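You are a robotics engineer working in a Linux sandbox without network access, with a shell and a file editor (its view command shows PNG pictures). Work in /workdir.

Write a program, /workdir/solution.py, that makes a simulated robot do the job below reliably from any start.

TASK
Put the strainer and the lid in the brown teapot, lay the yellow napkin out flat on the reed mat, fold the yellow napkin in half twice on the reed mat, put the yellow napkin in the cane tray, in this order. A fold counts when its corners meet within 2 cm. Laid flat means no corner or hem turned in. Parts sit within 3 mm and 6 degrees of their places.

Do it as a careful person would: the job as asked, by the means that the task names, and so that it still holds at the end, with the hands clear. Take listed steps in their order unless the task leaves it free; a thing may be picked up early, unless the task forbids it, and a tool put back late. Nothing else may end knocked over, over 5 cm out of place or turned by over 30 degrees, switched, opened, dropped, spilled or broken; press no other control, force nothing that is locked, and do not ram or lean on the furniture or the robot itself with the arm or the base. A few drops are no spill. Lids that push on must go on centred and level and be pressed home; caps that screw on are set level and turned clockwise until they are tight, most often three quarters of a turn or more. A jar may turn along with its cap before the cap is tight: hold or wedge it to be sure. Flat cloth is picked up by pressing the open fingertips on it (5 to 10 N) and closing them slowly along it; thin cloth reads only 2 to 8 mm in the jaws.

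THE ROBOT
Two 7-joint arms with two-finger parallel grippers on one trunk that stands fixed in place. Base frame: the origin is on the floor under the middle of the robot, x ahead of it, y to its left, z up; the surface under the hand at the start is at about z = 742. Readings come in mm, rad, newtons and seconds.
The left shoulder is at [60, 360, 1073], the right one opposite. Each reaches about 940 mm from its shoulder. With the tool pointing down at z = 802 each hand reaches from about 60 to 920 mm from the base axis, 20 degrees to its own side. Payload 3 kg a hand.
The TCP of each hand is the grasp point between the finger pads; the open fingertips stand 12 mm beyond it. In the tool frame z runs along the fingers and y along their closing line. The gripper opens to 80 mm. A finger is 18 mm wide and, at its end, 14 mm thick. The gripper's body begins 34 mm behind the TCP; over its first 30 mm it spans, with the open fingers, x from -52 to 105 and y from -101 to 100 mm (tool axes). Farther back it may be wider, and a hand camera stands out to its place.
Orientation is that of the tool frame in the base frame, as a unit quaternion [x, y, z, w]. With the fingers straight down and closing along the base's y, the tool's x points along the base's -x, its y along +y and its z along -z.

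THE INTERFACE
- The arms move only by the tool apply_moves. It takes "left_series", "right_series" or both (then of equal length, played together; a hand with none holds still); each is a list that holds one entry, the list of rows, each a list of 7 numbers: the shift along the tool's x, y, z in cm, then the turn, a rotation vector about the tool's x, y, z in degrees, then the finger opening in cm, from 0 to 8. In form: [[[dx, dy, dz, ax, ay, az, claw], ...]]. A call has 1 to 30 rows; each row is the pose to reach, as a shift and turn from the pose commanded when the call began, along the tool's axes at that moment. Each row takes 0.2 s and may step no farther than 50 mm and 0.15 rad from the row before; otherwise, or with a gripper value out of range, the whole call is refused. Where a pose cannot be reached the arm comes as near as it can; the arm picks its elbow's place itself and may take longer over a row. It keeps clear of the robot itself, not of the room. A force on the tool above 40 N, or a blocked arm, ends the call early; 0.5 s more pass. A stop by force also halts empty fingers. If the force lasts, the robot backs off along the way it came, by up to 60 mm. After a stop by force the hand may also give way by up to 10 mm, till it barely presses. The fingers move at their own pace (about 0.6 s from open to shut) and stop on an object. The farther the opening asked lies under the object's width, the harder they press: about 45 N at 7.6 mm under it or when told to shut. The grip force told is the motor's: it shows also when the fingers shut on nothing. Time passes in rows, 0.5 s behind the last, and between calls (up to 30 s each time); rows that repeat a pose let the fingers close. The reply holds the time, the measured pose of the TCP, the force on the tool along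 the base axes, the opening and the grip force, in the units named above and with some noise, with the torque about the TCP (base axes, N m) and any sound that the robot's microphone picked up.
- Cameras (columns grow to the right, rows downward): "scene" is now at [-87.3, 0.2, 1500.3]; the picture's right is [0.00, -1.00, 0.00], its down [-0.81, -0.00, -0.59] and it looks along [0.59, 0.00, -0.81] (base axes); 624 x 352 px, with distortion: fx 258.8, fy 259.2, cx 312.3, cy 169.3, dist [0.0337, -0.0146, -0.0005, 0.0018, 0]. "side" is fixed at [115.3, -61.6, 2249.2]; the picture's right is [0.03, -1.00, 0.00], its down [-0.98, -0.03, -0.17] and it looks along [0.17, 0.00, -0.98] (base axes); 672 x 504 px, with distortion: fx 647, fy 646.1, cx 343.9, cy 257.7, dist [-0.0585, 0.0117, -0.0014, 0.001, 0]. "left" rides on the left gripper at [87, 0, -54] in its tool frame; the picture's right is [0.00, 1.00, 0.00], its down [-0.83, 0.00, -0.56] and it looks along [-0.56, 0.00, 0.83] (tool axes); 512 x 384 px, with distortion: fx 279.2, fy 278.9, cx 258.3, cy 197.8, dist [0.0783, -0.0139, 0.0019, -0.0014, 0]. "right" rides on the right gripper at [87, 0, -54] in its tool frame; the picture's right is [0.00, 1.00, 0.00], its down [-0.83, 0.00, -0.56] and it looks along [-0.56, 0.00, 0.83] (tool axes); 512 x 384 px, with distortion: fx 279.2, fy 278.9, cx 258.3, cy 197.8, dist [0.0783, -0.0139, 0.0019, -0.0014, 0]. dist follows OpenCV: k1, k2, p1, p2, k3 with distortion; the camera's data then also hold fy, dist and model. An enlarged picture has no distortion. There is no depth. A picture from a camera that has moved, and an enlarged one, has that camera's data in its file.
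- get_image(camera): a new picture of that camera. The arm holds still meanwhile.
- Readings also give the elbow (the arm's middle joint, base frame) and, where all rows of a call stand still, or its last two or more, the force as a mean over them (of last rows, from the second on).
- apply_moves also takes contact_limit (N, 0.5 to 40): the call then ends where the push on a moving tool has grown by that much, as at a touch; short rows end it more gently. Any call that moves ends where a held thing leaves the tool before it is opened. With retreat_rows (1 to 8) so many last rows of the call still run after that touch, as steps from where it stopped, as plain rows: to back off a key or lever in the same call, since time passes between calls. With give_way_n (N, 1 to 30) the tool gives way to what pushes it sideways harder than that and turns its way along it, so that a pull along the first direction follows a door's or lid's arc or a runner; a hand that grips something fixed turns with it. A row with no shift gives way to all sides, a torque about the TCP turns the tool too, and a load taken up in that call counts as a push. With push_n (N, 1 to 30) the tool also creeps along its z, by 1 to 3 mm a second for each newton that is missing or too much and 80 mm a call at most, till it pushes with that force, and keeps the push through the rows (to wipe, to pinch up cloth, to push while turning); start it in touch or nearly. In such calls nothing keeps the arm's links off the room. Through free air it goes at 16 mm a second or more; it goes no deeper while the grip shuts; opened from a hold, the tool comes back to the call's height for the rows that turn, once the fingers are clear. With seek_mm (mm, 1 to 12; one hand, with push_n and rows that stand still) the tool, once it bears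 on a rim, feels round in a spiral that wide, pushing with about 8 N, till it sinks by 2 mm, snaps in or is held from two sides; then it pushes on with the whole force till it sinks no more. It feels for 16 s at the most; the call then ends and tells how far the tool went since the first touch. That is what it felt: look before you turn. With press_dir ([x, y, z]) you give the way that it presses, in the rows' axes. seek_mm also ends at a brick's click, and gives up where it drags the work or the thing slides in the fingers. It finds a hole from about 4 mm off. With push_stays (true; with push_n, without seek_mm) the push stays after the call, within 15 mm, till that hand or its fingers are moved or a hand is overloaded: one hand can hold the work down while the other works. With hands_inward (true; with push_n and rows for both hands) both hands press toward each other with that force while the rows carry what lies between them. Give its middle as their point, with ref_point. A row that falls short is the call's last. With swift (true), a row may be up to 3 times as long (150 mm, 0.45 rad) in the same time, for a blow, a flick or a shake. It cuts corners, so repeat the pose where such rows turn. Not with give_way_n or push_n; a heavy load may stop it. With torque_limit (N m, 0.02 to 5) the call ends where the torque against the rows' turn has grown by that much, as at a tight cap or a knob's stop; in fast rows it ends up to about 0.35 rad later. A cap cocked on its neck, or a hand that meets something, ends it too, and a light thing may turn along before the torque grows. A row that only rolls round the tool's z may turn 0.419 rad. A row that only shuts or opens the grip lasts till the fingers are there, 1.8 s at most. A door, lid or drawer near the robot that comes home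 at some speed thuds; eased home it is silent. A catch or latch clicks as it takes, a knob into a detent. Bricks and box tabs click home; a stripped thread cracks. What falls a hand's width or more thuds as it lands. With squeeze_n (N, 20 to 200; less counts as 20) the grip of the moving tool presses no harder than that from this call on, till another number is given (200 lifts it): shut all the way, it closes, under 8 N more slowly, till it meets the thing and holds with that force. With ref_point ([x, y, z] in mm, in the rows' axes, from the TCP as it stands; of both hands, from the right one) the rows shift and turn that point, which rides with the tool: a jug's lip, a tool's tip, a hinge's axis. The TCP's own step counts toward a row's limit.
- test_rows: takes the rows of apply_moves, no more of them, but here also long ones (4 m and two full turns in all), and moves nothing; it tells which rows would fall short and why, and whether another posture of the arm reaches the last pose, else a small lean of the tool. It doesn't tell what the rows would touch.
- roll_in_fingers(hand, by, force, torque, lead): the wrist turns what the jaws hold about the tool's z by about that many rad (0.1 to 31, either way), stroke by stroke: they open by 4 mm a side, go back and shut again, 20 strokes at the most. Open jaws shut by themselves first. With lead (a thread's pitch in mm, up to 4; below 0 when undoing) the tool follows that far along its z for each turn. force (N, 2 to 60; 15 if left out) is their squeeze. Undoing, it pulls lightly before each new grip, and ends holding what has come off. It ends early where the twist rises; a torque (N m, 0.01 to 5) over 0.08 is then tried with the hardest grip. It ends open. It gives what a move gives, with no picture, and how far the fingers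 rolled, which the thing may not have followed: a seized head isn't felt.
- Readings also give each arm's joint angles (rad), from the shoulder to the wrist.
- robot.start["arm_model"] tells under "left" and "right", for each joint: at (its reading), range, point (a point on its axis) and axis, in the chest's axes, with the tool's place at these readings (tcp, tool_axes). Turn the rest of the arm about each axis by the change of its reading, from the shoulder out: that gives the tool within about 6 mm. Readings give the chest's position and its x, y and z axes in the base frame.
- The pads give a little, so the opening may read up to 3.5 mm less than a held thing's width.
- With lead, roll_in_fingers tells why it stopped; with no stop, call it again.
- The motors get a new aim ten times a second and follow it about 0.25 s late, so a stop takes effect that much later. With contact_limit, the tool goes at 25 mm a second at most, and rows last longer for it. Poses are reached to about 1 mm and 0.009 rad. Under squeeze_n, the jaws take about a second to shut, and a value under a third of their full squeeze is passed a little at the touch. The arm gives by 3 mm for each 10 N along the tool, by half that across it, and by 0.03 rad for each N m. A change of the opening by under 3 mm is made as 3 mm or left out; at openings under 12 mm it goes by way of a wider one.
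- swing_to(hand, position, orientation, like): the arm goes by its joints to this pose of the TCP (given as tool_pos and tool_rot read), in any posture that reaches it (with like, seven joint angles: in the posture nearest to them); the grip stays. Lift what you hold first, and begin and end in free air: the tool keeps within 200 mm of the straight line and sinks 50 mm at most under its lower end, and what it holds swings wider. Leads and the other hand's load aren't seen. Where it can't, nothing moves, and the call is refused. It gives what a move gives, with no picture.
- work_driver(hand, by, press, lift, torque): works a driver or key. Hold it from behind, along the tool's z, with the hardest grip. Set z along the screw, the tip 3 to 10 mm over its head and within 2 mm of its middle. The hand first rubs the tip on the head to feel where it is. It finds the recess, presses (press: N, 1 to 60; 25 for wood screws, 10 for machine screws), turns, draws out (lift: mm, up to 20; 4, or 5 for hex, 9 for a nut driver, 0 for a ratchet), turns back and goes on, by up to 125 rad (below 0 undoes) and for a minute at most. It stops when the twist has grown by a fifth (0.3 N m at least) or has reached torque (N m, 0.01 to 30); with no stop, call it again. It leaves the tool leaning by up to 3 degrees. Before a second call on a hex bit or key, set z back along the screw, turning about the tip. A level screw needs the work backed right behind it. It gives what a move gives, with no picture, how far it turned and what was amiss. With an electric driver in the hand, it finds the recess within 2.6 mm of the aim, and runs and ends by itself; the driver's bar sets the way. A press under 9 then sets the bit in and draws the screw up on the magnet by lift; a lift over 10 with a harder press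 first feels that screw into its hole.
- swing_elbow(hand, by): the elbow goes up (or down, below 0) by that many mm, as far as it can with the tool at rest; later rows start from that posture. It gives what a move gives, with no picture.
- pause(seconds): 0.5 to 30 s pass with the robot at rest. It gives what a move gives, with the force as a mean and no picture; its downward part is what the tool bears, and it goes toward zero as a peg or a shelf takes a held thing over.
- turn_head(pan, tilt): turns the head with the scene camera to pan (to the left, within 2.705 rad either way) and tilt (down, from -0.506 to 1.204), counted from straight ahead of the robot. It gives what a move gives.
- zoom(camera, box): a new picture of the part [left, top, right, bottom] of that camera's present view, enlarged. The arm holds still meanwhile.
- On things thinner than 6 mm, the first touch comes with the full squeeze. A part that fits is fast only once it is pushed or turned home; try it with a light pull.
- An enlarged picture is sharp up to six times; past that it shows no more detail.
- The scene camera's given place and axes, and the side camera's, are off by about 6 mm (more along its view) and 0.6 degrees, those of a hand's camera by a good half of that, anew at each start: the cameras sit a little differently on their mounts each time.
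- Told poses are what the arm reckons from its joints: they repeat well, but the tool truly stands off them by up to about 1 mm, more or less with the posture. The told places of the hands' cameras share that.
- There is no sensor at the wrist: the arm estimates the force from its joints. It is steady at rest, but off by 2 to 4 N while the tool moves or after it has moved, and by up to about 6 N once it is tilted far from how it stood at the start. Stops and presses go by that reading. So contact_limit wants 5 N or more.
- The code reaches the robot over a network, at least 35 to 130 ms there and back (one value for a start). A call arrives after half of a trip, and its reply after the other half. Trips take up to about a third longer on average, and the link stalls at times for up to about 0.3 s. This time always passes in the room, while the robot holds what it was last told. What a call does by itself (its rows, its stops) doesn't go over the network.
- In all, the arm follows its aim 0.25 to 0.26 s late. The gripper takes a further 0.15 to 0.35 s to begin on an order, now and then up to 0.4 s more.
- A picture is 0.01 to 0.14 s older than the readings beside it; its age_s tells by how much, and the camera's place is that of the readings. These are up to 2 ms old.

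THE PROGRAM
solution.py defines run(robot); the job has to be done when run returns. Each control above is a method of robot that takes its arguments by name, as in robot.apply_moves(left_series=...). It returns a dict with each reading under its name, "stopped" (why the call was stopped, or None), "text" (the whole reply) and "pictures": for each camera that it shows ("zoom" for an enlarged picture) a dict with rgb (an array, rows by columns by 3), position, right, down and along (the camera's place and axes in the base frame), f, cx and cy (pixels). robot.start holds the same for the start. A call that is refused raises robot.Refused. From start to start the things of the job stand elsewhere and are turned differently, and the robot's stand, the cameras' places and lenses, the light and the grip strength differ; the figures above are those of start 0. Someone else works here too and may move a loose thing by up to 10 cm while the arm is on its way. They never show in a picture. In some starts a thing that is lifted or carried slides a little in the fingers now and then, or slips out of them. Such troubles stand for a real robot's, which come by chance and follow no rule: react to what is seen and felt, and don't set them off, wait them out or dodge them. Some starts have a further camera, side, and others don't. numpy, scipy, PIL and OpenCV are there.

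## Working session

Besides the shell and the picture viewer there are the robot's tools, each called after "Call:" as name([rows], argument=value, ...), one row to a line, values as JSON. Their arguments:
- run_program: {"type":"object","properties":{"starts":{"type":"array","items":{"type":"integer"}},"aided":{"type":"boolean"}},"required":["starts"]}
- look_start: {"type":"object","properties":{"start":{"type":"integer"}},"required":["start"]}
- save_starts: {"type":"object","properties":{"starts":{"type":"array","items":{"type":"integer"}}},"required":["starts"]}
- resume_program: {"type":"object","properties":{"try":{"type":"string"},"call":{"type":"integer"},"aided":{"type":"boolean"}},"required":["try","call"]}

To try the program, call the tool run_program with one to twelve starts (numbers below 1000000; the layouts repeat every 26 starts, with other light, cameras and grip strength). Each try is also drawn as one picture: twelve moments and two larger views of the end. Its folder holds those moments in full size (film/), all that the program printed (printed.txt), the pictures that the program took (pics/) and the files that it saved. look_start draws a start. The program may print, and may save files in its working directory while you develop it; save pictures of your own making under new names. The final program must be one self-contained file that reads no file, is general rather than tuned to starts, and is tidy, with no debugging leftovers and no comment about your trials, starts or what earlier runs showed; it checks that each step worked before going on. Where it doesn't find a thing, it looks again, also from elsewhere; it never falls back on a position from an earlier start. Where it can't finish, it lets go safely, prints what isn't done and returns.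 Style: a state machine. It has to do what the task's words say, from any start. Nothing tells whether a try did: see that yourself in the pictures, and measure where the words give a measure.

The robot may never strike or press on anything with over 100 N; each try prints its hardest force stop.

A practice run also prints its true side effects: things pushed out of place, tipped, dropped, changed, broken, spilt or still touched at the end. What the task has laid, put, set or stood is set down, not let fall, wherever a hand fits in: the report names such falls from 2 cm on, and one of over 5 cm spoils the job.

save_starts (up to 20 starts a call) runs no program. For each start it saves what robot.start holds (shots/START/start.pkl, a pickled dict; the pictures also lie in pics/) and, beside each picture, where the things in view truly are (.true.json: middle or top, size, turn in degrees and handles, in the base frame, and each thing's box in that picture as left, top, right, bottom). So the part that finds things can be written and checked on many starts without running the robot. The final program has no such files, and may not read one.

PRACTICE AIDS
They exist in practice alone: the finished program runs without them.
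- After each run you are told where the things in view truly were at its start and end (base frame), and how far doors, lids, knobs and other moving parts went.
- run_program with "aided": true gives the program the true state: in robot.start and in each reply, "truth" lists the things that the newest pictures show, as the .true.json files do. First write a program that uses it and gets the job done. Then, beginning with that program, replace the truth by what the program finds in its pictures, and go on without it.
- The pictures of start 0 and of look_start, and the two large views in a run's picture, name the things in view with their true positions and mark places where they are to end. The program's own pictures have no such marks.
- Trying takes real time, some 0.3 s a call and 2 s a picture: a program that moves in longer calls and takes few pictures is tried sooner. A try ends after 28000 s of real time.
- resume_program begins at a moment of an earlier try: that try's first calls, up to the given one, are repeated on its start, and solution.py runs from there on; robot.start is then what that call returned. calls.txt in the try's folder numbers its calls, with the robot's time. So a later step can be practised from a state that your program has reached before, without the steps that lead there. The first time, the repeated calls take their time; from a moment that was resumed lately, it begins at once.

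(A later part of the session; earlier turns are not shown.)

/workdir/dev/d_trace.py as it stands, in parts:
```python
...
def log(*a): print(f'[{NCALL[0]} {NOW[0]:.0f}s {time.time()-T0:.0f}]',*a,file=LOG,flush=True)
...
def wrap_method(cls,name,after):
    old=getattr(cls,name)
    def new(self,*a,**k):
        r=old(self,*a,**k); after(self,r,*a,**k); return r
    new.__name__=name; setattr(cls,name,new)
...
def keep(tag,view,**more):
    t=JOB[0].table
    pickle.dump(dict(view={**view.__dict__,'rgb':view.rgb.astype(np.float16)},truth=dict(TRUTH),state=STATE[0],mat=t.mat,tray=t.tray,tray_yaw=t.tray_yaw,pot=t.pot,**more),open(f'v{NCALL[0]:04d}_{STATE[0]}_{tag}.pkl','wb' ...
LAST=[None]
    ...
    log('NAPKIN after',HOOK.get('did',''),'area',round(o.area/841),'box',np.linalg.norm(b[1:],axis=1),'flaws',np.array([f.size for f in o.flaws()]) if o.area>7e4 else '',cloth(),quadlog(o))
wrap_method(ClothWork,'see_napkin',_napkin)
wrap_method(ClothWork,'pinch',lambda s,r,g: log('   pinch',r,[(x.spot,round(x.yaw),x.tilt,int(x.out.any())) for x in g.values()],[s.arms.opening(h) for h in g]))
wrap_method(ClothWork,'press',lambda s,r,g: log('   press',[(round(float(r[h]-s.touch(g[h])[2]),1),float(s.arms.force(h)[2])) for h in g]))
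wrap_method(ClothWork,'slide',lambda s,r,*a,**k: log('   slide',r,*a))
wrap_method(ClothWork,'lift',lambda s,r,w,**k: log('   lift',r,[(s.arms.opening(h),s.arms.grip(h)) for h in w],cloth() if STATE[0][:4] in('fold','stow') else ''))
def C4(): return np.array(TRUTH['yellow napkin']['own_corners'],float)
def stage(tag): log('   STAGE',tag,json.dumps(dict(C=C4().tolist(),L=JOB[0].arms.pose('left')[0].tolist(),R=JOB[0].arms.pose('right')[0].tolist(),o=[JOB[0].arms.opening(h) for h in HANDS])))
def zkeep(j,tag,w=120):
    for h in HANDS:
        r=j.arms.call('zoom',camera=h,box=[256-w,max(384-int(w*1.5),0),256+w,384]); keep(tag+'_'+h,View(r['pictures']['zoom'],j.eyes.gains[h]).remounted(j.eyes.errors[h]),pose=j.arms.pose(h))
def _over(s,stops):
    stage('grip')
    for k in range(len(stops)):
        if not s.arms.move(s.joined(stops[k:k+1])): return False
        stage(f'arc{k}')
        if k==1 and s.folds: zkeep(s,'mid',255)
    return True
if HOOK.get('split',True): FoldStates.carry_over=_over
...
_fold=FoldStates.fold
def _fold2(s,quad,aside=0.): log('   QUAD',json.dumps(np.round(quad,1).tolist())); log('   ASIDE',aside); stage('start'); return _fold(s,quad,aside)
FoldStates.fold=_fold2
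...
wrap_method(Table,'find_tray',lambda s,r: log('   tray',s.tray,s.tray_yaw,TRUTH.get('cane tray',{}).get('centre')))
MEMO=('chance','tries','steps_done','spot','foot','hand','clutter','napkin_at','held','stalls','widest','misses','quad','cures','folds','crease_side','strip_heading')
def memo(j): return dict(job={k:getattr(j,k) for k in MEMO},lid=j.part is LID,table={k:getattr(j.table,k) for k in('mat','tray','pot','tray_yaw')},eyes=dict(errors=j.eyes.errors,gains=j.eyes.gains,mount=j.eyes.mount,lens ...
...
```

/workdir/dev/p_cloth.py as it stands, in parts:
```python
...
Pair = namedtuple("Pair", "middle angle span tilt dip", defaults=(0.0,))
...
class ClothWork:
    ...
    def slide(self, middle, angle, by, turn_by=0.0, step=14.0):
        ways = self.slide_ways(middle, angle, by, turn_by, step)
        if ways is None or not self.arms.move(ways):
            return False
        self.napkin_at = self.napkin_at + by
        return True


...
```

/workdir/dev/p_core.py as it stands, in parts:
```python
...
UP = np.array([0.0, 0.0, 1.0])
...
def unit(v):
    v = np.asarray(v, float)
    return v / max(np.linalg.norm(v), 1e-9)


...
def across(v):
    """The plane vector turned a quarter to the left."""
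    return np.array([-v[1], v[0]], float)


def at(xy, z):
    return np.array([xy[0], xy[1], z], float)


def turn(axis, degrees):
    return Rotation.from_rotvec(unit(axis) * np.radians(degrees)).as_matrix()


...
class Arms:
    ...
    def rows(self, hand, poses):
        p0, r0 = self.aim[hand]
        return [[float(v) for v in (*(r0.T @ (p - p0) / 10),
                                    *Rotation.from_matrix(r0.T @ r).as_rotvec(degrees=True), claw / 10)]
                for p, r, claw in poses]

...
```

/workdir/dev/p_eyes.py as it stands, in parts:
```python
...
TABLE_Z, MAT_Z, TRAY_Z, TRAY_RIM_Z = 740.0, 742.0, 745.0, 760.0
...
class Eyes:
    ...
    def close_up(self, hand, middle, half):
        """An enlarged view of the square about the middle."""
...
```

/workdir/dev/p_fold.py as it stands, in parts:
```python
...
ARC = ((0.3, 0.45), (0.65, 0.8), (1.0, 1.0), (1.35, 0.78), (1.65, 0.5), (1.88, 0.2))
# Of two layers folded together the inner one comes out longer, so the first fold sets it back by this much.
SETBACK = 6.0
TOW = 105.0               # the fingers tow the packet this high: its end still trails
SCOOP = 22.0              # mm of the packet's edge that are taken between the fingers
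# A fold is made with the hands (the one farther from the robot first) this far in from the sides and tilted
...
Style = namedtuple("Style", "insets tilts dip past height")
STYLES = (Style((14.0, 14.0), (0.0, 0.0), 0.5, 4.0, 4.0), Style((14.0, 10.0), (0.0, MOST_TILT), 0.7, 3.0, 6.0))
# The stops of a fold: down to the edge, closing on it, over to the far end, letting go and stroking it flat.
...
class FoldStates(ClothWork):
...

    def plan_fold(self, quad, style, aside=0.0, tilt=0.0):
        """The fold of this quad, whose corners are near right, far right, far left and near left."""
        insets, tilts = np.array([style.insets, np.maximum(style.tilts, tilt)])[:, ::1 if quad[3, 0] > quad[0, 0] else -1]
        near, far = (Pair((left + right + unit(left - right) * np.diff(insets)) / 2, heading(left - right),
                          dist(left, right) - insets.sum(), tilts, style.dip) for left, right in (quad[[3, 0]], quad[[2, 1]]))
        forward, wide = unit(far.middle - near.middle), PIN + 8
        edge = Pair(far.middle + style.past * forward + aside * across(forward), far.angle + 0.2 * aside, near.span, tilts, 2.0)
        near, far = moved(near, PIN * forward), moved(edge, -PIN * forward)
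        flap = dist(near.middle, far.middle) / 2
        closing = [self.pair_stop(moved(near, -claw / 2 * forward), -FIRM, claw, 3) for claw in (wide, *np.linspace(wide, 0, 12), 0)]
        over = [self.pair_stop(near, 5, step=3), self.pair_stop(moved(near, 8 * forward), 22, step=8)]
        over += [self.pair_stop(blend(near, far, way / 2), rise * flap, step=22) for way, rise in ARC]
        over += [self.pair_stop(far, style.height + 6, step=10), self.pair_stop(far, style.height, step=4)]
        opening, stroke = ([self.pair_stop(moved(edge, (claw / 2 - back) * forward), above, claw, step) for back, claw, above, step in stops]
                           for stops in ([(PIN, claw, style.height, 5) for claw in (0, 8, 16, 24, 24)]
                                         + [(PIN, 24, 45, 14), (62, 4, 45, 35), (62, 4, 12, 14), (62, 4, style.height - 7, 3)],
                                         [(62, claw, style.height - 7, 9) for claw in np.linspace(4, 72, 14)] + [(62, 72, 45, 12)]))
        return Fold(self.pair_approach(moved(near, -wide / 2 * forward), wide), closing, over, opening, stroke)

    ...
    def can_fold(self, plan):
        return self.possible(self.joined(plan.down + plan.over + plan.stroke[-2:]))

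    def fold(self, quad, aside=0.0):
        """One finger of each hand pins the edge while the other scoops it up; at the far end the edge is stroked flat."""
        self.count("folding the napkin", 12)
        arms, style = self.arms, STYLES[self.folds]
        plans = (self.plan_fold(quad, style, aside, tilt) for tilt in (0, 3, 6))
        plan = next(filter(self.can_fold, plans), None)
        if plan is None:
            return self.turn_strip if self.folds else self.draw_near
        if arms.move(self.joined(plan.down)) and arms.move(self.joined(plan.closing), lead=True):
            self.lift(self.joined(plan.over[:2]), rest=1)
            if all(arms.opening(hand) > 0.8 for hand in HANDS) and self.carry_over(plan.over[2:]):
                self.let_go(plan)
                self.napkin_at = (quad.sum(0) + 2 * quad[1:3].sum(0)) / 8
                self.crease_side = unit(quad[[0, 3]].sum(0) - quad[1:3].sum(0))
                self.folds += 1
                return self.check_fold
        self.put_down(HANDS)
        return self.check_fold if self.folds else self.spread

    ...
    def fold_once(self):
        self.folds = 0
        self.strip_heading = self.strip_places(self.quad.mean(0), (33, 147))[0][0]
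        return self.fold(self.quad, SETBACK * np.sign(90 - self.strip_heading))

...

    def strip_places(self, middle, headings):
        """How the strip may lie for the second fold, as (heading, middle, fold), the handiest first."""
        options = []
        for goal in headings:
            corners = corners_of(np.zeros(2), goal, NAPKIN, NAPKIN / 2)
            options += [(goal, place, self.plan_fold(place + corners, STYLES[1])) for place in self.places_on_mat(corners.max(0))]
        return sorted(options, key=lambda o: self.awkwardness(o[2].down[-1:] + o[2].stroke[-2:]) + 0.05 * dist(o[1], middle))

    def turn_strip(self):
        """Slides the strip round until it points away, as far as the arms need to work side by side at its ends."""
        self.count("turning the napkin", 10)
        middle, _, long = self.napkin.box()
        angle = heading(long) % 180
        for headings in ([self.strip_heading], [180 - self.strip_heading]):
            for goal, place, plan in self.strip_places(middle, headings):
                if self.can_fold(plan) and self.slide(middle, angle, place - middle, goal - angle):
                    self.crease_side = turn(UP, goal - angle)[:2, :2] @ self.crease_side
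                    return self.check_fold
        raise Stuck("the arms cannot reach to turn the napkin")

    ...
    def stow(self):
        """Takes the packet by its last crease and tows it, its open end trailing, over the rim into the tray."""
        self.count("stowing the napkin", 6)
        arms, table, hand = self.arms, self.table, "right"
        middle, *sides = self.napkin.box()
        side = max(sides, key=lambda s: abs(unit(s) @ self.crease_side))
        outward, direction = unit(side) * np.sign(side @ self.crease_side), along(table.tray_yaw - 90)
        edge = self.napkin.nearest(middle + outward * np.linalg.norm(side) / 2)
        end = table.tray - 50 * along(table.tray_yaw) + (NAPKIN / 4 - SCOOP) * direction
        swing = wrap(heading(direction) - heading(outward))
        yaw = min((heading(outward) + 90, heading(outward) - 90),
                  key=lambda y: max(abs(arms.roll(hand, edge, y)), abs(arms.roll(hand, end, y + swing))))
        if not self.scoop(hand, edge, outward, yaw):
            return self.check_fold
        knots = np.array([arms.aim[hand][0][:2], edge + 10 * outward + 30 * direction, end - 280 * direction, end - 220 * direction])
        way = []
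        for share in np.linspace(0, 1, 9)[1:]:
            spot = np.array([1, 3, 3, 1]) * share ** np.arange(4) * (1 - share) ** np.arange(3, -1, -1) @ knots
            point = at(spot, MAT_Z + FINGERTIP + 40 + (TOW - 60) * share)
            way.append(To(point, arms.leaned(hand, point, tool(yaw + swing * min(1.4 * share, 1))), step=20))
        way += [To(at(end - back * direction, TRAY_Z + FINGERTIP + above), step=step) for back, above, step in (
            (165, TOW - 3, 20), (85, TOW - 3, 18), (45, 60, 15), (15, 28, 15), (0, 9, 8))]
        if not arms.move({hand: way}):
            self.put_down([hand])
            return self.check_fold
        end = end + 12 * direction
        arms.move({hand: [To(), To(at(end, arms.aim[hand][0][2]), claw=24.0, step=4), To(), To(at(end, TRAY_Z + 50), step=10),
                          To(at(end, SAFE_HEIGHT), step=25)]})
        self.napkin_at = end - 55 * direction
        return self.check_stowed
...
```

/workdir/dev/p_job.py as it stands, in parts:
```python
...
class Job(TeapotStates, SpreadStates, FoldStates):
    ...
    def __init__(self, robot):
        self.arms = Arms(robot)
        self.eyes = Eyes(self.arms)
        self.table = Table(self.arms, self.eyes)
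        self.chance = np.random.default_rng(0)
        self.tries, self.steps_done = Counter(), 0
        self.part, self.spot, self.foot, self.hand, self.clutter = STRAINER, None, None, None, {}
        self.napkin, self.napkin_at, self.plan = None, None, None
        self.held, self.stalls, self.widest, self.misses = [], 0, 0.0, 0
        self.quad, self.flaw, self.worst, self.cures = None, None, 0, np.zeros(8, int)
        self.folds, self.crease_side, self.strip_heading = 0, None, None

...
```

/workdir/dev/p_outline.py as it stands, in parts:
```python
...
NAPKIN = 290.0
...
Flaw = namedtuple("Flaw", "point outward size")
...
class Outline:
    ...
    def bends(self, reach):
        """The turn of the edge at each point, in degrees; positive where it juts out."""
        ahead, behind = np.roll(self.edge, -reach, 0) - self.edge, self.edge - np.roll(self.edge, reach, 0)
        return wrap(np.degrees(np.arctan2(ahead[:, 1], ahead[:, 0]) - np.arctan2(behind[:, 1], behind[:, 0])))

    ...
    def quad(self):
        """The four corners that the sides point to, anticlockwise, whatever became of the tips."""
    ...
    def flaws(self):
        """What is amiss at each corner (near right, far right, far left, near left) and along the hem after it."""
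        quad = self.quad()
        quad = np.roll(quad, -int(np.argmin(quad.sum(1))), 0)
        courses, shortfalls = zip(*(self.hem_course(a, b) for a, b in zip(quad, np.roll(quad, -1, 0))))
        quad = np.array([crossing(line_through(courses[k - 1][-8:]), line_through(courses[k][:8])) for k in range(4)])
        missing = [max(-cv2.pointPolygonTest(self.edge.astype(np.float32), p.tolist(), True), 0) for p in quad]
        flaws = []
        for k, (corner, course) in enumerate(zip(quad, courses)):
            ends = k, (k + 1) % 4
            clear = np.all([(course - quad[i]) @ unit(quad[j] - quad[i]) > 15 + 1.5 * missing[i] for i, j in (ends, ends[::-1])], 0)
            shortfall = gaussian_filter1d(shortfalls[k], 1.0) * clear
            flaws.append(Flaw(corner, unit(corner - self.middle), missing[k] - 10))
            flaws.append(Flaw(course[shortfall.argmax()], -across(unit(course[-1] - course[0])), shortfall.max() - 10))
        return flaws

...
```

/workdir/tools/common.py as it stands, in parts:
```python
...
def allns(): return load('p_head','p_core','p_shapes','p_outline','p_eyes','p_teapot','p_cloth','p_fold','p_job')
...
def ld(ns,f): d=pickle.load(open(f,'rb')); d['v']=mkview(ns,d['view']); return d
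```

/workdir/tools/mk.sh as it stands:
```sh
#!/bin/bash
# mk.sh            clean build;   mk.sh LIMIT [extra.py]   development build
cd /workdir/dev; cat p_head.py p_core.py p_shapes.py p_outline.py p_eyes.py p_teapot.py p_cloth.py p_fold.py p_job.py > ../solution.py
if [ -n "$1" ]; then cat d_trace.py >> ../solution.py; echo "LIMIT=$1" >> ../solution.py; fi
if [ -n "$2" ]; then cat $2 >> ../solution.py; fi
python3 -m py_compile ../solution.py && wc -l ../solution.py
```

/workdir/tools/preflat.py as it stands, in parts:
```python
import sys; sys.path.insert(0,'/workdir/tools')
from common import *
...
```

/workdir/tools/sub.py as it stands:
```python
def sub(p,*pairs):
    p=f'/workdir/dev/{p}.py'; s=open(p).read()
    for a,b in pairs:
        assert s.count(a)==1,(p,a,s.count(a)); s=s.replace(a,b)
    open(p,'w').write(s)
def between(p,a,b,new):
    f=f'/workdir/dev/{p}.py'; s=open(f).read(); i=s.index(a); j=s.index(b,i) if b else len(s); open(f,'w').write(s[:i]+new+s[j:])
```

View /tmp/m.png

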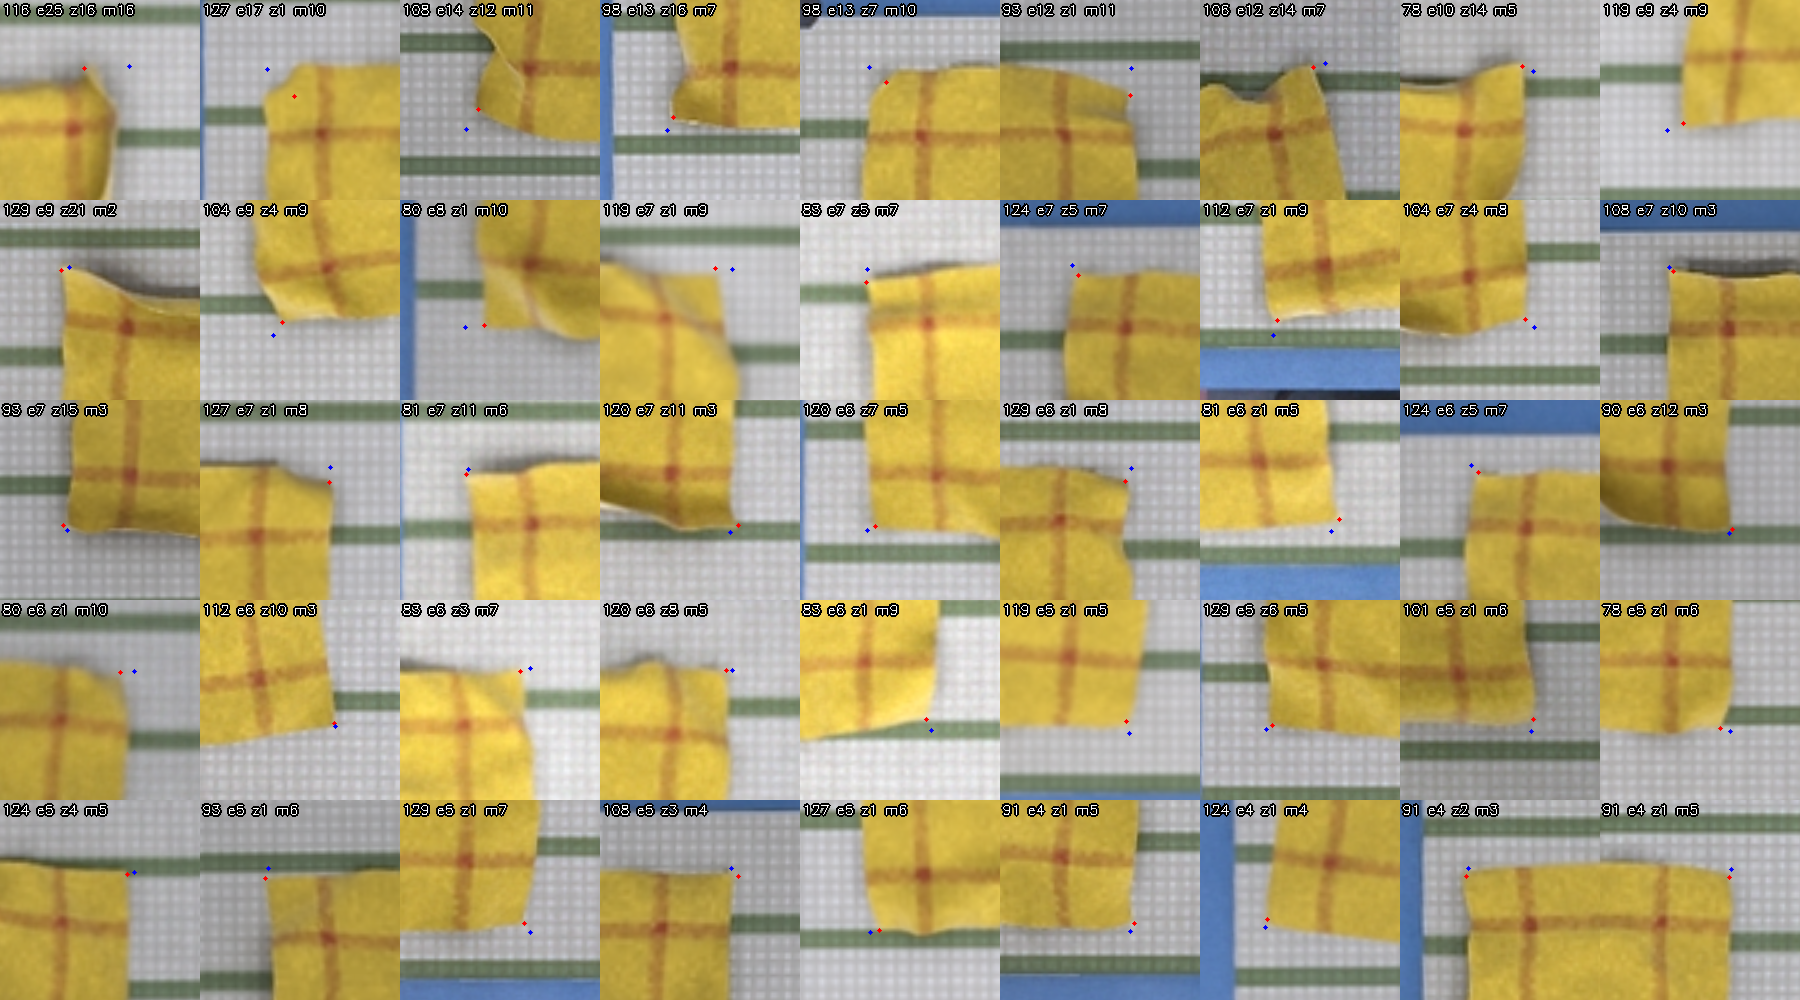

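```bash
cd /workdir; cp -r dev /tmp/dev_053; cat > /tmp/e.py <<'E'
import sys; sys.path.insert(0,'/workdir/tools')
from sub import *
sub('p_fold',
('''# Of two layers folded together the inner one comes out longer, so the first fold sets it back by this much.
SETBACK = 6.0
''',''),
('TOW = 105.0 ','TOW = 90.0  '),('SCOOP = 22.0','SCOOP = 34.0'),
('0.5, 4.0, 4.0)','0.5, 5.0, 4.0)'),
('def plan_fold(self, quad, style, aside=0.0, tilt=0.0)','def plan_fold(self, quad, style, tilt=0.0)'),
('Pair(far.middle + style.past * forward + aside * across(forward), far.angle + 0.2 * aside, near.span','Pair(far.middle + style.past * forward, far.angle, near.span'),
('def fold(self, quad, aside=0.0)','def fold(self, quad)'),
('self.plan_fold(quad, style, aside, tilt)','self.plan_fold(quad, style, tilt)'),
('''        self.strip_heading = self.strip_places(self.quad.mean(0), (33, 147))[0][0]
        return self.fold(self.quad, SETBACK * np.sign(90 - self.strip_heading))''','''        return self.fold(self.quad)'''),
('''        for headings in ([self.strip_heading], [180 - self.strip_heading]):
            for goal, place, plan in self.strip_places(middle, headings):
                if self.can_fold(plan) and self.slide(middle, angle, place - middle, goal - angle):
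                    self.crease_side = turn(UP, goal - angle)[:2, :2] @ self.crease_side
                    return self.check_fold
''','''        for goal, place, plan in self.strip_places(middle):
            if self.can_fold(plan) and self.slide(middle, angle, place - middle, goal - angle):
                self.crease_side = turn(UP, goal - angle)[:2, :2] @ self.crease_side
                return self.check_fold
'''),
('def strip_places(self, middle, headings)','def strip_places(self, middle)'),
('for goal in headings:','for goal in (33, 147):'),
('(NAPKIN / 4 - SCOOP) * direction','(NAPKIN / 4 - SCOOP + 8) * direction'),
('(165, TOW - 3, 20), (85, TOW - 3, 18), (45, 60, 15)','(165, TOW - 3, 20), (75, TOW - 3, 18), (42, 56, 15)'),
)
sub('p_job',('self.folds, self.crease_side, self.strip_heading = 0, None, None','self.folds, self.crease_side = 0, None'))
sub('d_trace',(",'crease_side','strip_heading')",",'crease_side')"),
("def _fold2(s,quad,aside=0.): log('   QUAD',json.dumps(np.round(quad,1).tolist())); log('   ASIDE',aside); stage('start'); return _fold(s,quad,aside)","def _fold2(s,quad): log('   QUAD',json.dumps(np.round(quad,1).tolist())); stage('start'); return _fold(s,quad)"),
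("        if k==1 and s.folds: zkeep(s,'mid',255)\n",""),
("wrap_method(ClothWork,'see_napkin',_napkin)","""wrap_method(ClothWork,'see_napkin',_napkin)
def _closer(s,o):
    if STATE[0] in('check_fold','check_stowed'):
        h=LAST[0][1]; keep('close',s.eyes.close_up(h,at(o.middle,MAT_Z),175 if s.folds==1 else 115),hand=h,c=o.middle,did=HOOK.get('did',''),folds=s.folds,crease=s.crease_side)
wrap_method(ClothWork,'see_napkin',_closer)"""))
E
python3 /tmp/e.py; cat > /tmp/bl.py <<'E'
import sys; sys.path.insert(0,'/workdir/tools')
from common import *
ns=allns(); rows=[]
for r in sorted(glob.glob('/workdir/runs/053_*')+glob.glob('/workdir/runs/034_*')+glob.glob('/workdir/runs/028_*')):
    for f in sorted(glob.glob(r+'/v*napkin.pkl')):
        d=ld(ns,f)
        if d['truth']['yellow napkin']['lies_open']<.88: continue
        Cn=np.array(d['truth']['yellow napkin']['own_corners'],float)
        plan=ns['Plan'](d['v'],d['c'],280,743,1.); o=ns['Outline'](plan,np.zeros(plan.seen.shape,bool))
        b={k:o.bends(k) for k in(8,11,14)}
        for fl in o.flaws()[::2]:
            c=Cn[np.linalg.norm(Cn[:,:2]-fl.point,axis=1).argmin()]; err=np.linalg.norm(c[:2]-fl.point)
            near=np.linalg.norm(o.edge-fl.point,axis=1)<fl.size+10+14
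            rows.append((err,c[2]-742,fl.size+10,*[v[near].max() for v in b.values()]))
R=np.array(rows); np.save('/tmp/bl.npy',R)
for lo,hi in((0,6),(6,8),(8,10),(10,12),(12,15)):
    s=R[(R[:,2]>lo)&(R[:,2]<=hi)]; print('m',lo,hi,len(s))
    for a,b in((0,50),(50,58),(58,66),(66,74),(74,200)):
        t=s[(s[:,4]>a)&(s[:,4]<=b)]
        if len(t): print('    bend11',a,b,len(t),'err>14:',(t[:,0]>14).sum(),'median',np.median(t[:,0]).round())
E
python3 /tmp/bl.py
```

```text
m 0 6 563
    bend11 0 50 13 err>14: 0 median 8.0
    bend11 50 58 7 err>14: 0 median 6.0
    bend11 58 66 54 err>14: 1 median 4.0
    bend11 66 74 143 err>14: 0 median 3.0
    bend11 74 200 346 err>14: 1 median 3.0
m 6 8 174
    bend11 0 50 11 err>14: 0 median 6.0
    bend11 50 58 23 err>14: 0 median 7.0
    bend11 58 66 32 err>14: 1 median 6.0
    bend11 66 74 48 err>14: 0 median 6.0
    bend11 74 200 60 err>14: 1 median 6.0
m 8 10 108
    bend11 0 50 7 err>14: 2 median 9.0
    bend11 50 58 9 err>14: 0 median 6.0
    bend11 58 66 24 err>14: 0 median 8.0
    bend11 66 74 38 err>14: 1 median 8.0
    bend11 74 200 30 err>14: 5 median 8.0
m 10 12 62
    bend11 0 50 11 err>14: 5 median 14.0
    bend11 50 58 10 err>14: 5 median 13.0
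    bend11 58 66 11 err>14: 1 median 12.0
    bend11 66 74 11 err>14: 1 median 10.0
    bend11 74 200 19 err>14: 5 median 10.0
m 12 15 101
    bend11 0 50 17 err>14: 14 median 18.0
    bend11 50 58 17 err>14: 13 median 18.0
    bend11 58 66 18 err>14: 11 median 17.0
    bend11 66 74 21 err>14: 2 median 12.0
    bend11 74 200 28 err>14: 8 median 12.0
```

```bash
cd /workdir; cat > /tmp/e.py <<'E'
import sys; sys.path.insert(0,'/workdir/tools')
from sub import *
sub('p_outline',("            flaws.append(Flaw(corner, unit(corner - self.middle), missing[k] - 10))","""            blunt = self.bends(11)[np.linalg.norm(self.edge - corner, axis=1) < missing[k] + 14].max(initial=0) < 60
            flaws.append(Flaw(corner, unit(corner - self.middle), missing[k] - (8 if blunt else 10)))"""))
E
python3 /tmp/e.py; tools/mk.sh 640; cat tools/smoke.py | head -30; python3 tools/smoke.py check_fold,check_stowed,spread 053_start112 2>&1 | tail -12
```

```text
1695 ../solution.py
# runs each cloth state once against a fake robot on saved looks, to catch crashes
import sys; sys.path.insert(0,'/workdir/tools')
from common import *
import os,time,traceback
from fake import Fake
ns={}; os.makedirs('/tmp/fk_start0',exist_ok=True); os.chdir('/tmp/fk_start0'); open('log.txt','w')
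exec(compile(open('/workdir/solution.py').read(),'solution.py','exec'),ns); Plan,Outline=ns['Plan'],ns['Outline']
for f in sum((sorted(glob.glob(f'/workdir/runs/{a}*napkin.pkl')) for a in sys.argv[2:]),[]):
    d=ld(ns,f); st=int(re.findall(r'start(\d+)',f)[0])%26; j=ns['Job'](ns['Spy'](Fake(st,[f]))); ns['JOB'][0]=j; t=j.table
    t.mat,t.tray,t.pot,t.tray_yaw=d['mat'],d['tray'],d['pot'],d['tray_yaw']; t.find_tray=lambda:None
    j.napkin=o=t.napkin_in(d['v'],d['c'],280); j.see_napkin=lambda:o; j.napkin_at=o.middle; j.crease_side=np.array([1.,0]); j.quad=o.lengthwise(); j.folds=1; out=[]
    for n in sys.argv[1].split(','):
        try: r=getattr(j,n)(); out.append(f'{n}>{r and r.__name__}')
        except ns['Stuck'] as e: out.append(f'{n}:{e}')
    print(f[14:],d['truth']['yellow napkin']['lies_open'],*out)
```

```bash
cd /workdir; python3 tools/smoke.py fold_once,turn_strip,stow,spread '053_start112/v01[3-9]' 2>&1 | tail -8
```

```text
053_start112/v0143_spread_napkin.pkl 0.93 fold_once>check_fold turn_strip>check_fold stow>check_stowed spread>smooth
053_start112/v0148_spread_napkin.pkl 0.94 fold_once>check_fold turn_strip>check_fold stow>check_stowed spread>smooth
053_start112/v0153_spread_napkin.pkl 0.94 fold_once>check_fold turn_strip>check_fold stow>check_stowed spread>smooth
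053_start112/v0157_spread_napkin.pkl 0.95 fold_once>check_fold turn_strip>check_fold stow>check_stowed spread>smooth
053_start112/v0163_spread_napkin.pkl 0.97 fold_once>check_fold turn_strip>check_fold stow>check_stowed spread>smooth
053_start112/v0167_spread_napkin.pkl 0.98 fold_once>check_fold turn_strip>check_fold stow>check_stowed spread>smooth
053_start112/v0184_check_fold_napkin.pkl 0.49 fold_once>draw_near turn_strip>check_fold stow>check_stowed spread>choose_hanging
053_start112/v0192_check_fold_napkin.pkl 0.5 fold_once>check_fold turn_strip>check_fold stow>check_stowed spread>choose_hanging
```

Call:
run_program(starts=[131,133,136,137,139,140,141,144,148,149,151,152], aided=true)

```text
start 131: the program ran to its end; ended at 647 s after 318 calls; force stops 1, the hardest at 40 N; side effects: none; picture: runs/054_start131/film.png
truly, at the start (base frame, mm): teapot strainer middle [743.0, 131.0, 768.0], turned 114.0 degrees; brown teapot lid middle [642.0, 342.0, 756.0], turned 41.0 degrees; yellow napkin middle [364.0, 312.0, 758.0], its own corners [[295.0, 344.0, 741.0], [331.0, 262.0, 741.0], [465.0, 257.0, 747.0], [418.0, 421.0, 742.0]], 27% lying open; reed mat top [465.0, -20.0, 742.0], turned 0.0 degrees; tea tray top [447.0, -370.0, 745.0], turned -90.0 degrees; brown teapot middle [570.0, -370.0, 785.0], turned -90.0 degrees; cane tray middle [447.0, -370.0, 751.0], turned -90.0 degrees
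truly, at the end (base frame, mm): teapot strainer middle [570.0, -372.0, 808.0], turned 118.0 degrees; brown teapot lid middle [569.0, -372.0, 846.0], turned 50.0 degrees; yellow napkin middle [486.0, 212.0, 747.0], its own corners [[534.0, 286.0, 741.0], [514.0, 279.0, 741.0], [513.0, 286.0, 744.0], [532.0, 283.0, 763.0]], 26% lying open; reed mat top [465.0, -20.0, 742.0], turned 0.0 degrees; tea tray top [447.0, -370.0, 745.0], turned -90.0 degrees; brown teapot middle [571.0, -371.0, 785.0], turned -90.0 degrees; cane tray middle [447.0, -370.0, 751.0], turned -90.0 degrees
steps 2 t 646.6

start 133: the program ran to its end; ended at 652 s after 298 calls; force stops 0; side effects: none; picture: runs/054_start133/film.png
truly, at the start (base frame, mm): teapot strainer middle [745.0, 172.0, 768.0], turned 36.0 degrees; brown teapot lid middle [713.0, 301.0, 756.0], turned 14.0 degrees; yellow napkin middle [530.0, 237.0, 762.0], its own corners [[446.0, 222.0, 744.0], [519.0, 162.0, 741.0], [651.0, 236.0, 741.0], [490.0, 254.0, 777.0]], 23% lying open; reed mat top [615.0, -120.0, 742.0], turned 0.0 degrees; tea tray top [597.0, -470.0, 745.0], turned -90.0 degrees; cane tray middle [597.0, -470.0, 751.0], turned -90.0 degrees; brown teapot middle [720.0, -470.0, 785.0], turned -90.0 degrees
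truly, at the end (base frame, mm): teapot strainer middle [719.0, -473.0, 808.0], turned 37.0 degrees; brown teapot lid middle [718.0, -473.0, 846.0], turned 14.0 degrees; yellow napkin middle [679.0, -44.0, 746.0], its own corners [[778.0, -58.0, 743.0], [772.0, -57.0, 746.0], [778.0, -54.0, 751.0], [748.0, -79.0, 757.0]], 26% lying open; reed mat top [615.0, -120.0, 742.0], turned 0.0 degrees; tea tray top [597.0, -470.0, 745.0], turned -90.0 degrees; cane tray middle [597.0, -470.0, 751.0], turned -90.0 degrees; brown teapot middle [720.0, -470.0, 785.0], turned -90.0 degrees
steps 4 t 651.5

start 136: the program ran to its end; ended at 511 s after 244 calls; force stops 0; side effects: none; picture: runs/054_start136/film.png
truly, at the start (base frame, mm): teapot strainer middle [755.0, 181.0, 768.0], turned -62.0 degrees; brown teapot lid middle [745.0, 355.0, 756.0], turned 121.0 degrees; yellow napkin middle [556.0, 238.0, 755.0], its own corners [[466.0, 248.0, 747.0], [525.0, 180.0, 742.0], [628.0, 165.0, 747.0], [524.0, 273.0, 757.0]], 25% lying open; reed mat top [615.0, -120.0, 742.0], turned 0.0 degrees; tea tray top [597.0, -470.0, 745.0], turned -90.0 degrees; cane tray middle [597.0, -470.0, 751.0], turned -90.0 degrees; brown teapot middle [720.0, -470.0, 785.0], turned -90.0 degrees
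truly, at the end (base frame, mm): teapot strainer middle [720.0, -473.0, 808.0], turned -62.0 degrees; brown teapot lid middle [720.0, -473.0, 846.0], turned 121.0 degrees; yellow napkin middle [547.0, -464.0, 750.0], its own corners [[613.0, -397.0, 747.0], [615.0, -401.0, 747.0], [522.0, -422.0, 762.0], [616.0, -386.0, 757.0]], 27% lying open; reed mat top [615.0, -120.0, 742.0], turned 0.0 degrees; tea tray top [597.0, -470.0, 745.0], turned -90.0 degrees; brown teapot middle [720.0, -470.0, 785.0], turned -90.0 degrees; cane tray middle [597.0, -470.0, 751.0], turned -90.0 degrees
steps 5 t 510.8

start 137: the program ran to its end; ended at 648 s after 322 calls; force stops 0; side effects: none; picture: runs/054_start137/film.png
truly, at the start (base frame, mm): teapot strainer middle [672.0, 234.0, 768.0], turned -63.0 degrees; brown teapot lid middle [681.0, 424.0, 756.0], turned 13.0 degrees; yellow napkin middle [468.0, 339.0, 760.0], its own corners [[391.0, 335.0, 741.0], [465.0, 270.0, 741.0], [586.0, 335.0, 741.0], [418.0, 376.0, 759.0]], 22% lying open; reed mat top [565.0, -20.0, 742.0], turned 0.0 degrees; tea tray top [547.0, -370.0, 745.0], turned -90.0 degrees; brown teapot middle [670.0, -370.0, 785.0], turned -90.0 degrees; cane tray middle [547.0, -370.0, 751.0], turned -90.0 degrees
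truly, at the end (base frame, mm): teapot strainer middle [669.0, -373.0, 808.0], turned -65.0 degrees; brown teapot lid middle [669.0, -373.0, 846.0], turned 13.0 degrees; yellow napkin middle [560.0, 4.0, 744.0], its own corners [[696.0, 149.0, 745.0], [692.0, -121.0, 749.0], [416.0, -146.0, 744.0], [418.0, 125.0, 743.0]], 97% lying open; reed mat top [565.0, -20.0, 742.0], turned 0.0 degrees; tea tray top [547.0, -370.0, 745.0], turned -90.0 degrees; brown teapot middle [670.0, -370.0, 785.0], turned -90.0 degrees; cane tray middle [547.0, -370.0, 751.0], turned -90.0 degrees
steps 2 t 648.3

start 139: the program ran to its end; ended at 525 s after 251 calls; force stops 0; side effects: none; picture: runs/054_start139/film.png
truly, at the start (base frame, mm): teapot strainer middle [791.0, 246.0, 768.0], turned -126.0 degrees; brown teapot lid middle [676.0, 387.0, 756.0], turned 84.0 degrees; yellow napkin middle [511.0, 308.0, 761.0], its own corners [[429.0, 308.0, 741.0], [483.0, 249.0, 741.0], [607.0, 260.0, 757.0], [477.0, 340.0, 777.0]], 23% lying open; reed mat top [565.0, -70.0, 742.0], turned 0.0 degrees; tea tray top [547.0, -420.0, 745.0], turned -90.0 degrees; brown teapot middle [670.0, -420.0, 785.0], turned -90.0 degrees
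truly, at the end (base frame, mm): teapot strainer middle [670.0, -422.0, 808.0], turned -126.0 degrees; brown teapot lid middle [669.0, -423.0, 846.0], turned 84.0 degrees; yellow napkin middle [498.0, -407.0, 749.0], its own corners [[564.0, -334.0, 747.0], [563.0, -334.0, 746.0], [562.0, -340.0, 758.0], [565.0, -330.0, 747.0]], 26% lying open; reed mat top [565.0, -70.0, 742.0], turned 0.0 degrees; tea tray top [547.0, -420.0, 745.0], turned -90.0 degrees; brown teapot middle [670.0, -420.0, 785.0], turned -90.0 degrees; cane tray middle [547.0, -420.0, 751.0], turned -90.0 degrees
steps 5 t 524.7

start 140: the program ran to its end; ended at 645 s after 306 calls; force stops 2, the hardest at 43 N; side effects: none; picture: runs/054_start140/film.png
truly, at the start (base frame, mm): teapot strainer middle [781.0, 136.0, 768.0], turned -49.0 degrees; brown teapot lid middle [664.0, 358.0, 756.0], turned -110.0 degrees; yellow napkin middle [449.0, 343.0, 753.0], its own corners [[361.0, 374.0, 741.0], [368.0, 289.0, 741.0], [568.0, 335.0, 741.0], [421.0, 388.0, 777.0]], 29% lying open; reed mat top [515.0, 30.0, 742.0], turned 0.0 degrees; tea tray top [497.0, -320.0, 745.0], turned -90.0 degrees; brown teapot middle [620.0, -320.0, 785.0], turned -90.0 degrees; cane tray middle [497.0, -320.0, 751.0], turned -90.0 degrees
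truly, at the end (base frame, mm): teapot strainer middle [643.0, -342.0, 808.0], turned -48.0 degrees; brown teapot lid middle [643.0, -343.0, 846.0], turned -109.0 degrees; yellow napkin middle [558.0, 31.0, 744.0], its own corners [[697.0, 180.0, 745.0], [700.0, -99.0, 743.0], [417.0, -113.0, 748.0], [421.0, 160.0, 743.0]], 95% lying open; reed mat top [515.0, 30.0, 742.0], turned 0.0 degrees; tea tray top [529.0, -350.0, 745.0], turned -88.0 degrees; brown teapot middle [644.0, -340.0, 785.0], turned -89.0 degrees; cane tray middle [529.0, -350.0, 751.0], turned -88.0 degrees
steps 2 t 645.1

start 141: the program ran to its end; ended at 419 s after 215 calls; force stops 0; side effects: none; picture: runs/054_start141/film.png
truly, at the start (base frame, mm): teapot strainer middle [730.0, 142.0, 768.0], turned -138.0 degrees; brown teapot lid middle [897.0, 165.0, 756.0], turned -134.0 degrees; yellow napkin middle [552.0, 264.0, 760.0], its own corners [[460.0, 298.0, 741.0], [471.0, 221.0, 741.0], [663.0, 229.0, 741.0], [519.0, 305.0, 763.0]], 23% lying open; reed mat top [615.0, -120.0, 742.0], turned 0.0 degrees; tea tray top [597.0, -470.0, 745.0], turned -90.0 degrees; cane tray middle [597.0, -470.0, 751.0], turned -90.0 degrees; brown teapot middle [720.0, -470.0, 785.0], turned -90.0 degrees
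truly, at the end (base frame, mm): teapot strainer middle [720.0, -473.0, 808.0], turned -142.0 degrees; brown teapot lid middle [721.0, -474.0, 846.0], turned -134.0 degrees; yellow napkin middle [551.0, -469.0, 750.0], its own corners [[628.0, -386.0, 746.0], [618.0, -383.0, 758.0], [612.0, -395.0, 763.0], [513.0, -553.0, 746.0]], 26% lying open; reed mat top [615.0, -120.0, 742.0], turned 0.0 degrees; tea tray top [597.0, -470.0, 745.0], turned -90.0 degrees; brown teapot middle [720.0, -470.0, 785.0], turned -90.0 degrees; cane tray middle [597.0, -470.0, 751.0], turned -90.0 degrees
steps 5 t 418.6

start 144: the program ran to its end; ended at 560 s after 270 calls; force stops 0; side effects: none; picture: runs/054_start144/film.png
truly, at the start (base frame, mm): teapot strainer middle [752.0, 294.0, 768.0], turned -12.0 degrees; brown teapot lid middle [891.0, 312.0, 756.0], turned -159.0 degrees; yellow napkin middle [546.0, 314.0, 760.0], its own corners [[459.0, 313.0, 741.0], [513.0, 248.0, 741.0], [636.0, 261.0, 748.0], [536.0, 359.0, 774.0]], 22% lying open; reed mat top [615.0, -20.0, 742.0], turned 0.0 degrees; tea tray top [597.0, -370.0, 745.0], turned -90.0 degrees
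truly, at the end (base frame, mm): teapot strainer middle [720.0, -373.0, 808.0], turned -12.0 degrees; brown teapot lid middle [720.0, -374.0, 846.0], turned -160.0 degrees; yellow napkin middle [547.0, -376.0, 749.0], its own corners [[608.0, -330.0, 762.0], [618.0, -303.0, 746.0], [614.0, -300.0, 746.0], [606.0, -300.0, 752.0]], 25% lying open; reed mat top [615.0, -20.0, 742.0], turned 0.0 degrees; tea tray top [597.0, -370.0, 745.0], turned -90.0 degrees; brown teapot middle [720.0, -370.0, 785.0], turned -90.0 degrees; cane tray middle [597.0, -370.0, 751.0], turned -90.0 degrees
steps 5 t 560.5

start 148: the program ran to its end; ended at 623 s after 317 calls; force stops 0; side effects: none; picture: runs/054_start148/film.png
truly, at the start (base frame, mm): teapot strainer middle [759.0, 250.0, 768.0], turned 72.0 degrees; brown teapot lid middle [660.0, 250.0, 756.0], turned -90.0 degrees; yellow napkin middle [458.0, 217.0, 758.0], its own corners [[371.0, 232.0, 741.0], [421.0, 166.0, 741.0], [544.0, 161.0, 741.0], [455.0, 262.0, 795.0]], 22% lying open; reed mat top [565.0, -120.0, 742.0], turned 0.0 degrees; tea tray top [547.0, -470.0, 745.0], turned -90.0 degrees; cane tray middle [547.0, -470.0, 751.0], turned -90.0 degrees; brown teapot middle [670.0, -470.0, 785.0], turned -90.0 degrees
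truly, at the end (base frame, mm): teapot strainer middle [668.0, -473.0, 808.0], turned 74.0 degrees; brown teapot lid middle [667.0, -473.0, 846.0], turned -90.0 degrees; yellow napkin middle [497.0, -466.0, 750.0], its own corners [[568.0, -391.0, 746.0], [567.0, -401.0, 755.0], [565.0, -396.0, 758.0], [557.0, -412.0, 763.0]], 25% lying open; reed mat top [565.0, -120.0, 742.0], turned 0.0 degrees; tea tray top [547.0, -470.0, 745.0], turned -90.0 degrees; brown teapot middle [669.0, -471.0, 785.0], turned -91.0 degrees; cane tray middle [547.0, -470.0, 751.0], turned -90.0 degrees
steps 5 t 622.7

start 149: the program ran to its end; ended at 418 s after 206 calls; force stops 0; side effects: none; picture: runs/054_start149/film.png
truly, at the start (base frame, mm): teapot strainer middle [642.0, 240.0, 768.0], turned 169.0 degrees; brown teapot lid middle [660.0, 365.0, 756.0], turned 9.0 degrees; yellow napkin middle [391.0, 274.0, 759.0], its own corners [[310.0, 309.0, 741.0], [348.0, 226.0, 741.0], [507.0, 197.0, 741.0], [362.0, 329.0, 777.0]], 27% lying open; reed mat top [465.0, -70.0, 742.0], turned 0.0 degrees; tea tray top [447.0, -420.0, 745.0], turned -90.0 degrees; brown teapot middle [570.0, -420.0, 785.0], turned -90.0 degrees; cane tray middle [447.0, -420.0, 751.0], turned -90.0 degrees
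truly, at the end (base frame, mm): teapot strainer middle [569.0, -423.0, 808.0], turned 169.0 degrees; brown teapot lid middle [569.0, -422.0, 846.0], turned 9.0 degrees; yellow napkin middle [400.0, -427.0, 749.0], its own corners [[472.0, -366.0, 751.0], [465.0, -356.0, 749.0], [468.0, -354.0, 751.0], [463.0, -351.0, 754.0]], 25% lying open; reed mat top [465.0, -70.0, 742.0], turned 0.0 degrees; tea tray top [447.0, -420.0, 745.0], turned -90.0 degrees; brown teapot middle [570.0, -420.0, 785.0], turned -90.0 degrees; cane tray middle [447.0, -420.0, 751.0], turned -90.0 degrees
steps 5 t 418.0

start 151: the program ran to its end; ended at 540 s after 278 calls; force stops 0; side effects: none; picture: runs/054_start151/film.png
truly, at the start (base frame, mm): teapot strainer middle [659.0, 201.0, 768.0], turned 101.0 degrees; brown teapot lid middle [637.0, 369.0, 756.0], turned 126.0 degrees; yellow napkin middle [389.0, 237.0, 756.0], its own corners [[298.0, 250.0, 741.0], [321.0, 169.0, 742.0], [470.0, 173.0, 741.0], [431.0, 331.0, 741.0]], 26% lying open; reed mat top [465.0, -70.0, 742.0], turned 0.0 degrees; tea tray top [447.0, -420.0, 745.0], turned -90.0 degrees; brown teapot middle [570.0, -420.0, 785.0], turned -90.0 degrees
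truly, at the end (base frame, mm): teapot strainer middle [570.0, -423.0, 808.0], turned 101.0 degrees; brown teapot lid middle [569.0, -423.0, 846.0], turned 130.0 degrees; yellow napkin middle [598.0, -38.0, 747.0], its own corners [[678.0, -76.0, 757.0], [697.0, -59.0, 744.0], [700.0, -51.0, 748.0], [690.0, -62.0, 755.0]], 26% lying open; reed mat top [465.0, -70.0, 742.0], turned 0.0 degrees; tea tray top [447.0, -420.0, 745.0], turned -90.0 degrees; brown teapot middle [570.0, -420.0, 785.0], turned -90.0 degrees; cane tray middle [447.0, -420.0, 751.0], turned -90.0 degrees
Stuck stowing the napkin did not work
steps 4 t 540.2

start 152: the program ran to its end; ended at 434 s after 222 calls; force stops 0; side effects: none; picture: runs/054_start152/film.png
truly, at the start (base frame, mm): teapot strainer middle [776.0, 140.0, 768.0], turned -151.0 degrees; brown teapot lid middle [624.0, 402.0, 756.0], turned 159.0 degrees; yellow napkin middle [420.0, 311.0, 762.0], its own corners [[348.0, 304.0, 742.0], [421.0, 245.0, 741.0], [537.0, 325.0, 741.0], [373.0, 334.0, 759.0]], 21% lying open; reed mat top [515.0, -20.0, 742.0], turned 0.0 degrees; tea tray top [497.0, -370.0, 745.0], turned -90.0 degrees; brown teapot middle [620.0, -370.0, 785.0], turned -90.0 degrees; cane tray middle [497.0, -370.0, 751.0], turned -90.0 degrees
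truly, at the end (base frame, mm): teapot strainer middle [620.0, -374.0, 808.0], turned -150.0 degrees; brown teapot lid middle [620.0, -375.0, 846.0], turned 155.0 degrees; yellow napkin middle [454.0, -361.0, 749.0], its own corners [[527.0, -292.0, 754.0], [533.0, -306.0, 755.0], [521.0, -287.0, 746.0], [518.0, -287.0, 747.0]], 26% lying open; reed mat top [515.0, -20.0, 742.0], turned 0.0 degrees; tea tray top [497.0, -370.0, 745.0], turned -90.0 degrees; brown teapot middle [620.0, -370.0, 785.0], turned -90.0 degrees; cane tray middle [497.0, -370.0, 751.0], turned -90.0 degrees
steps 5 t 433.7
```

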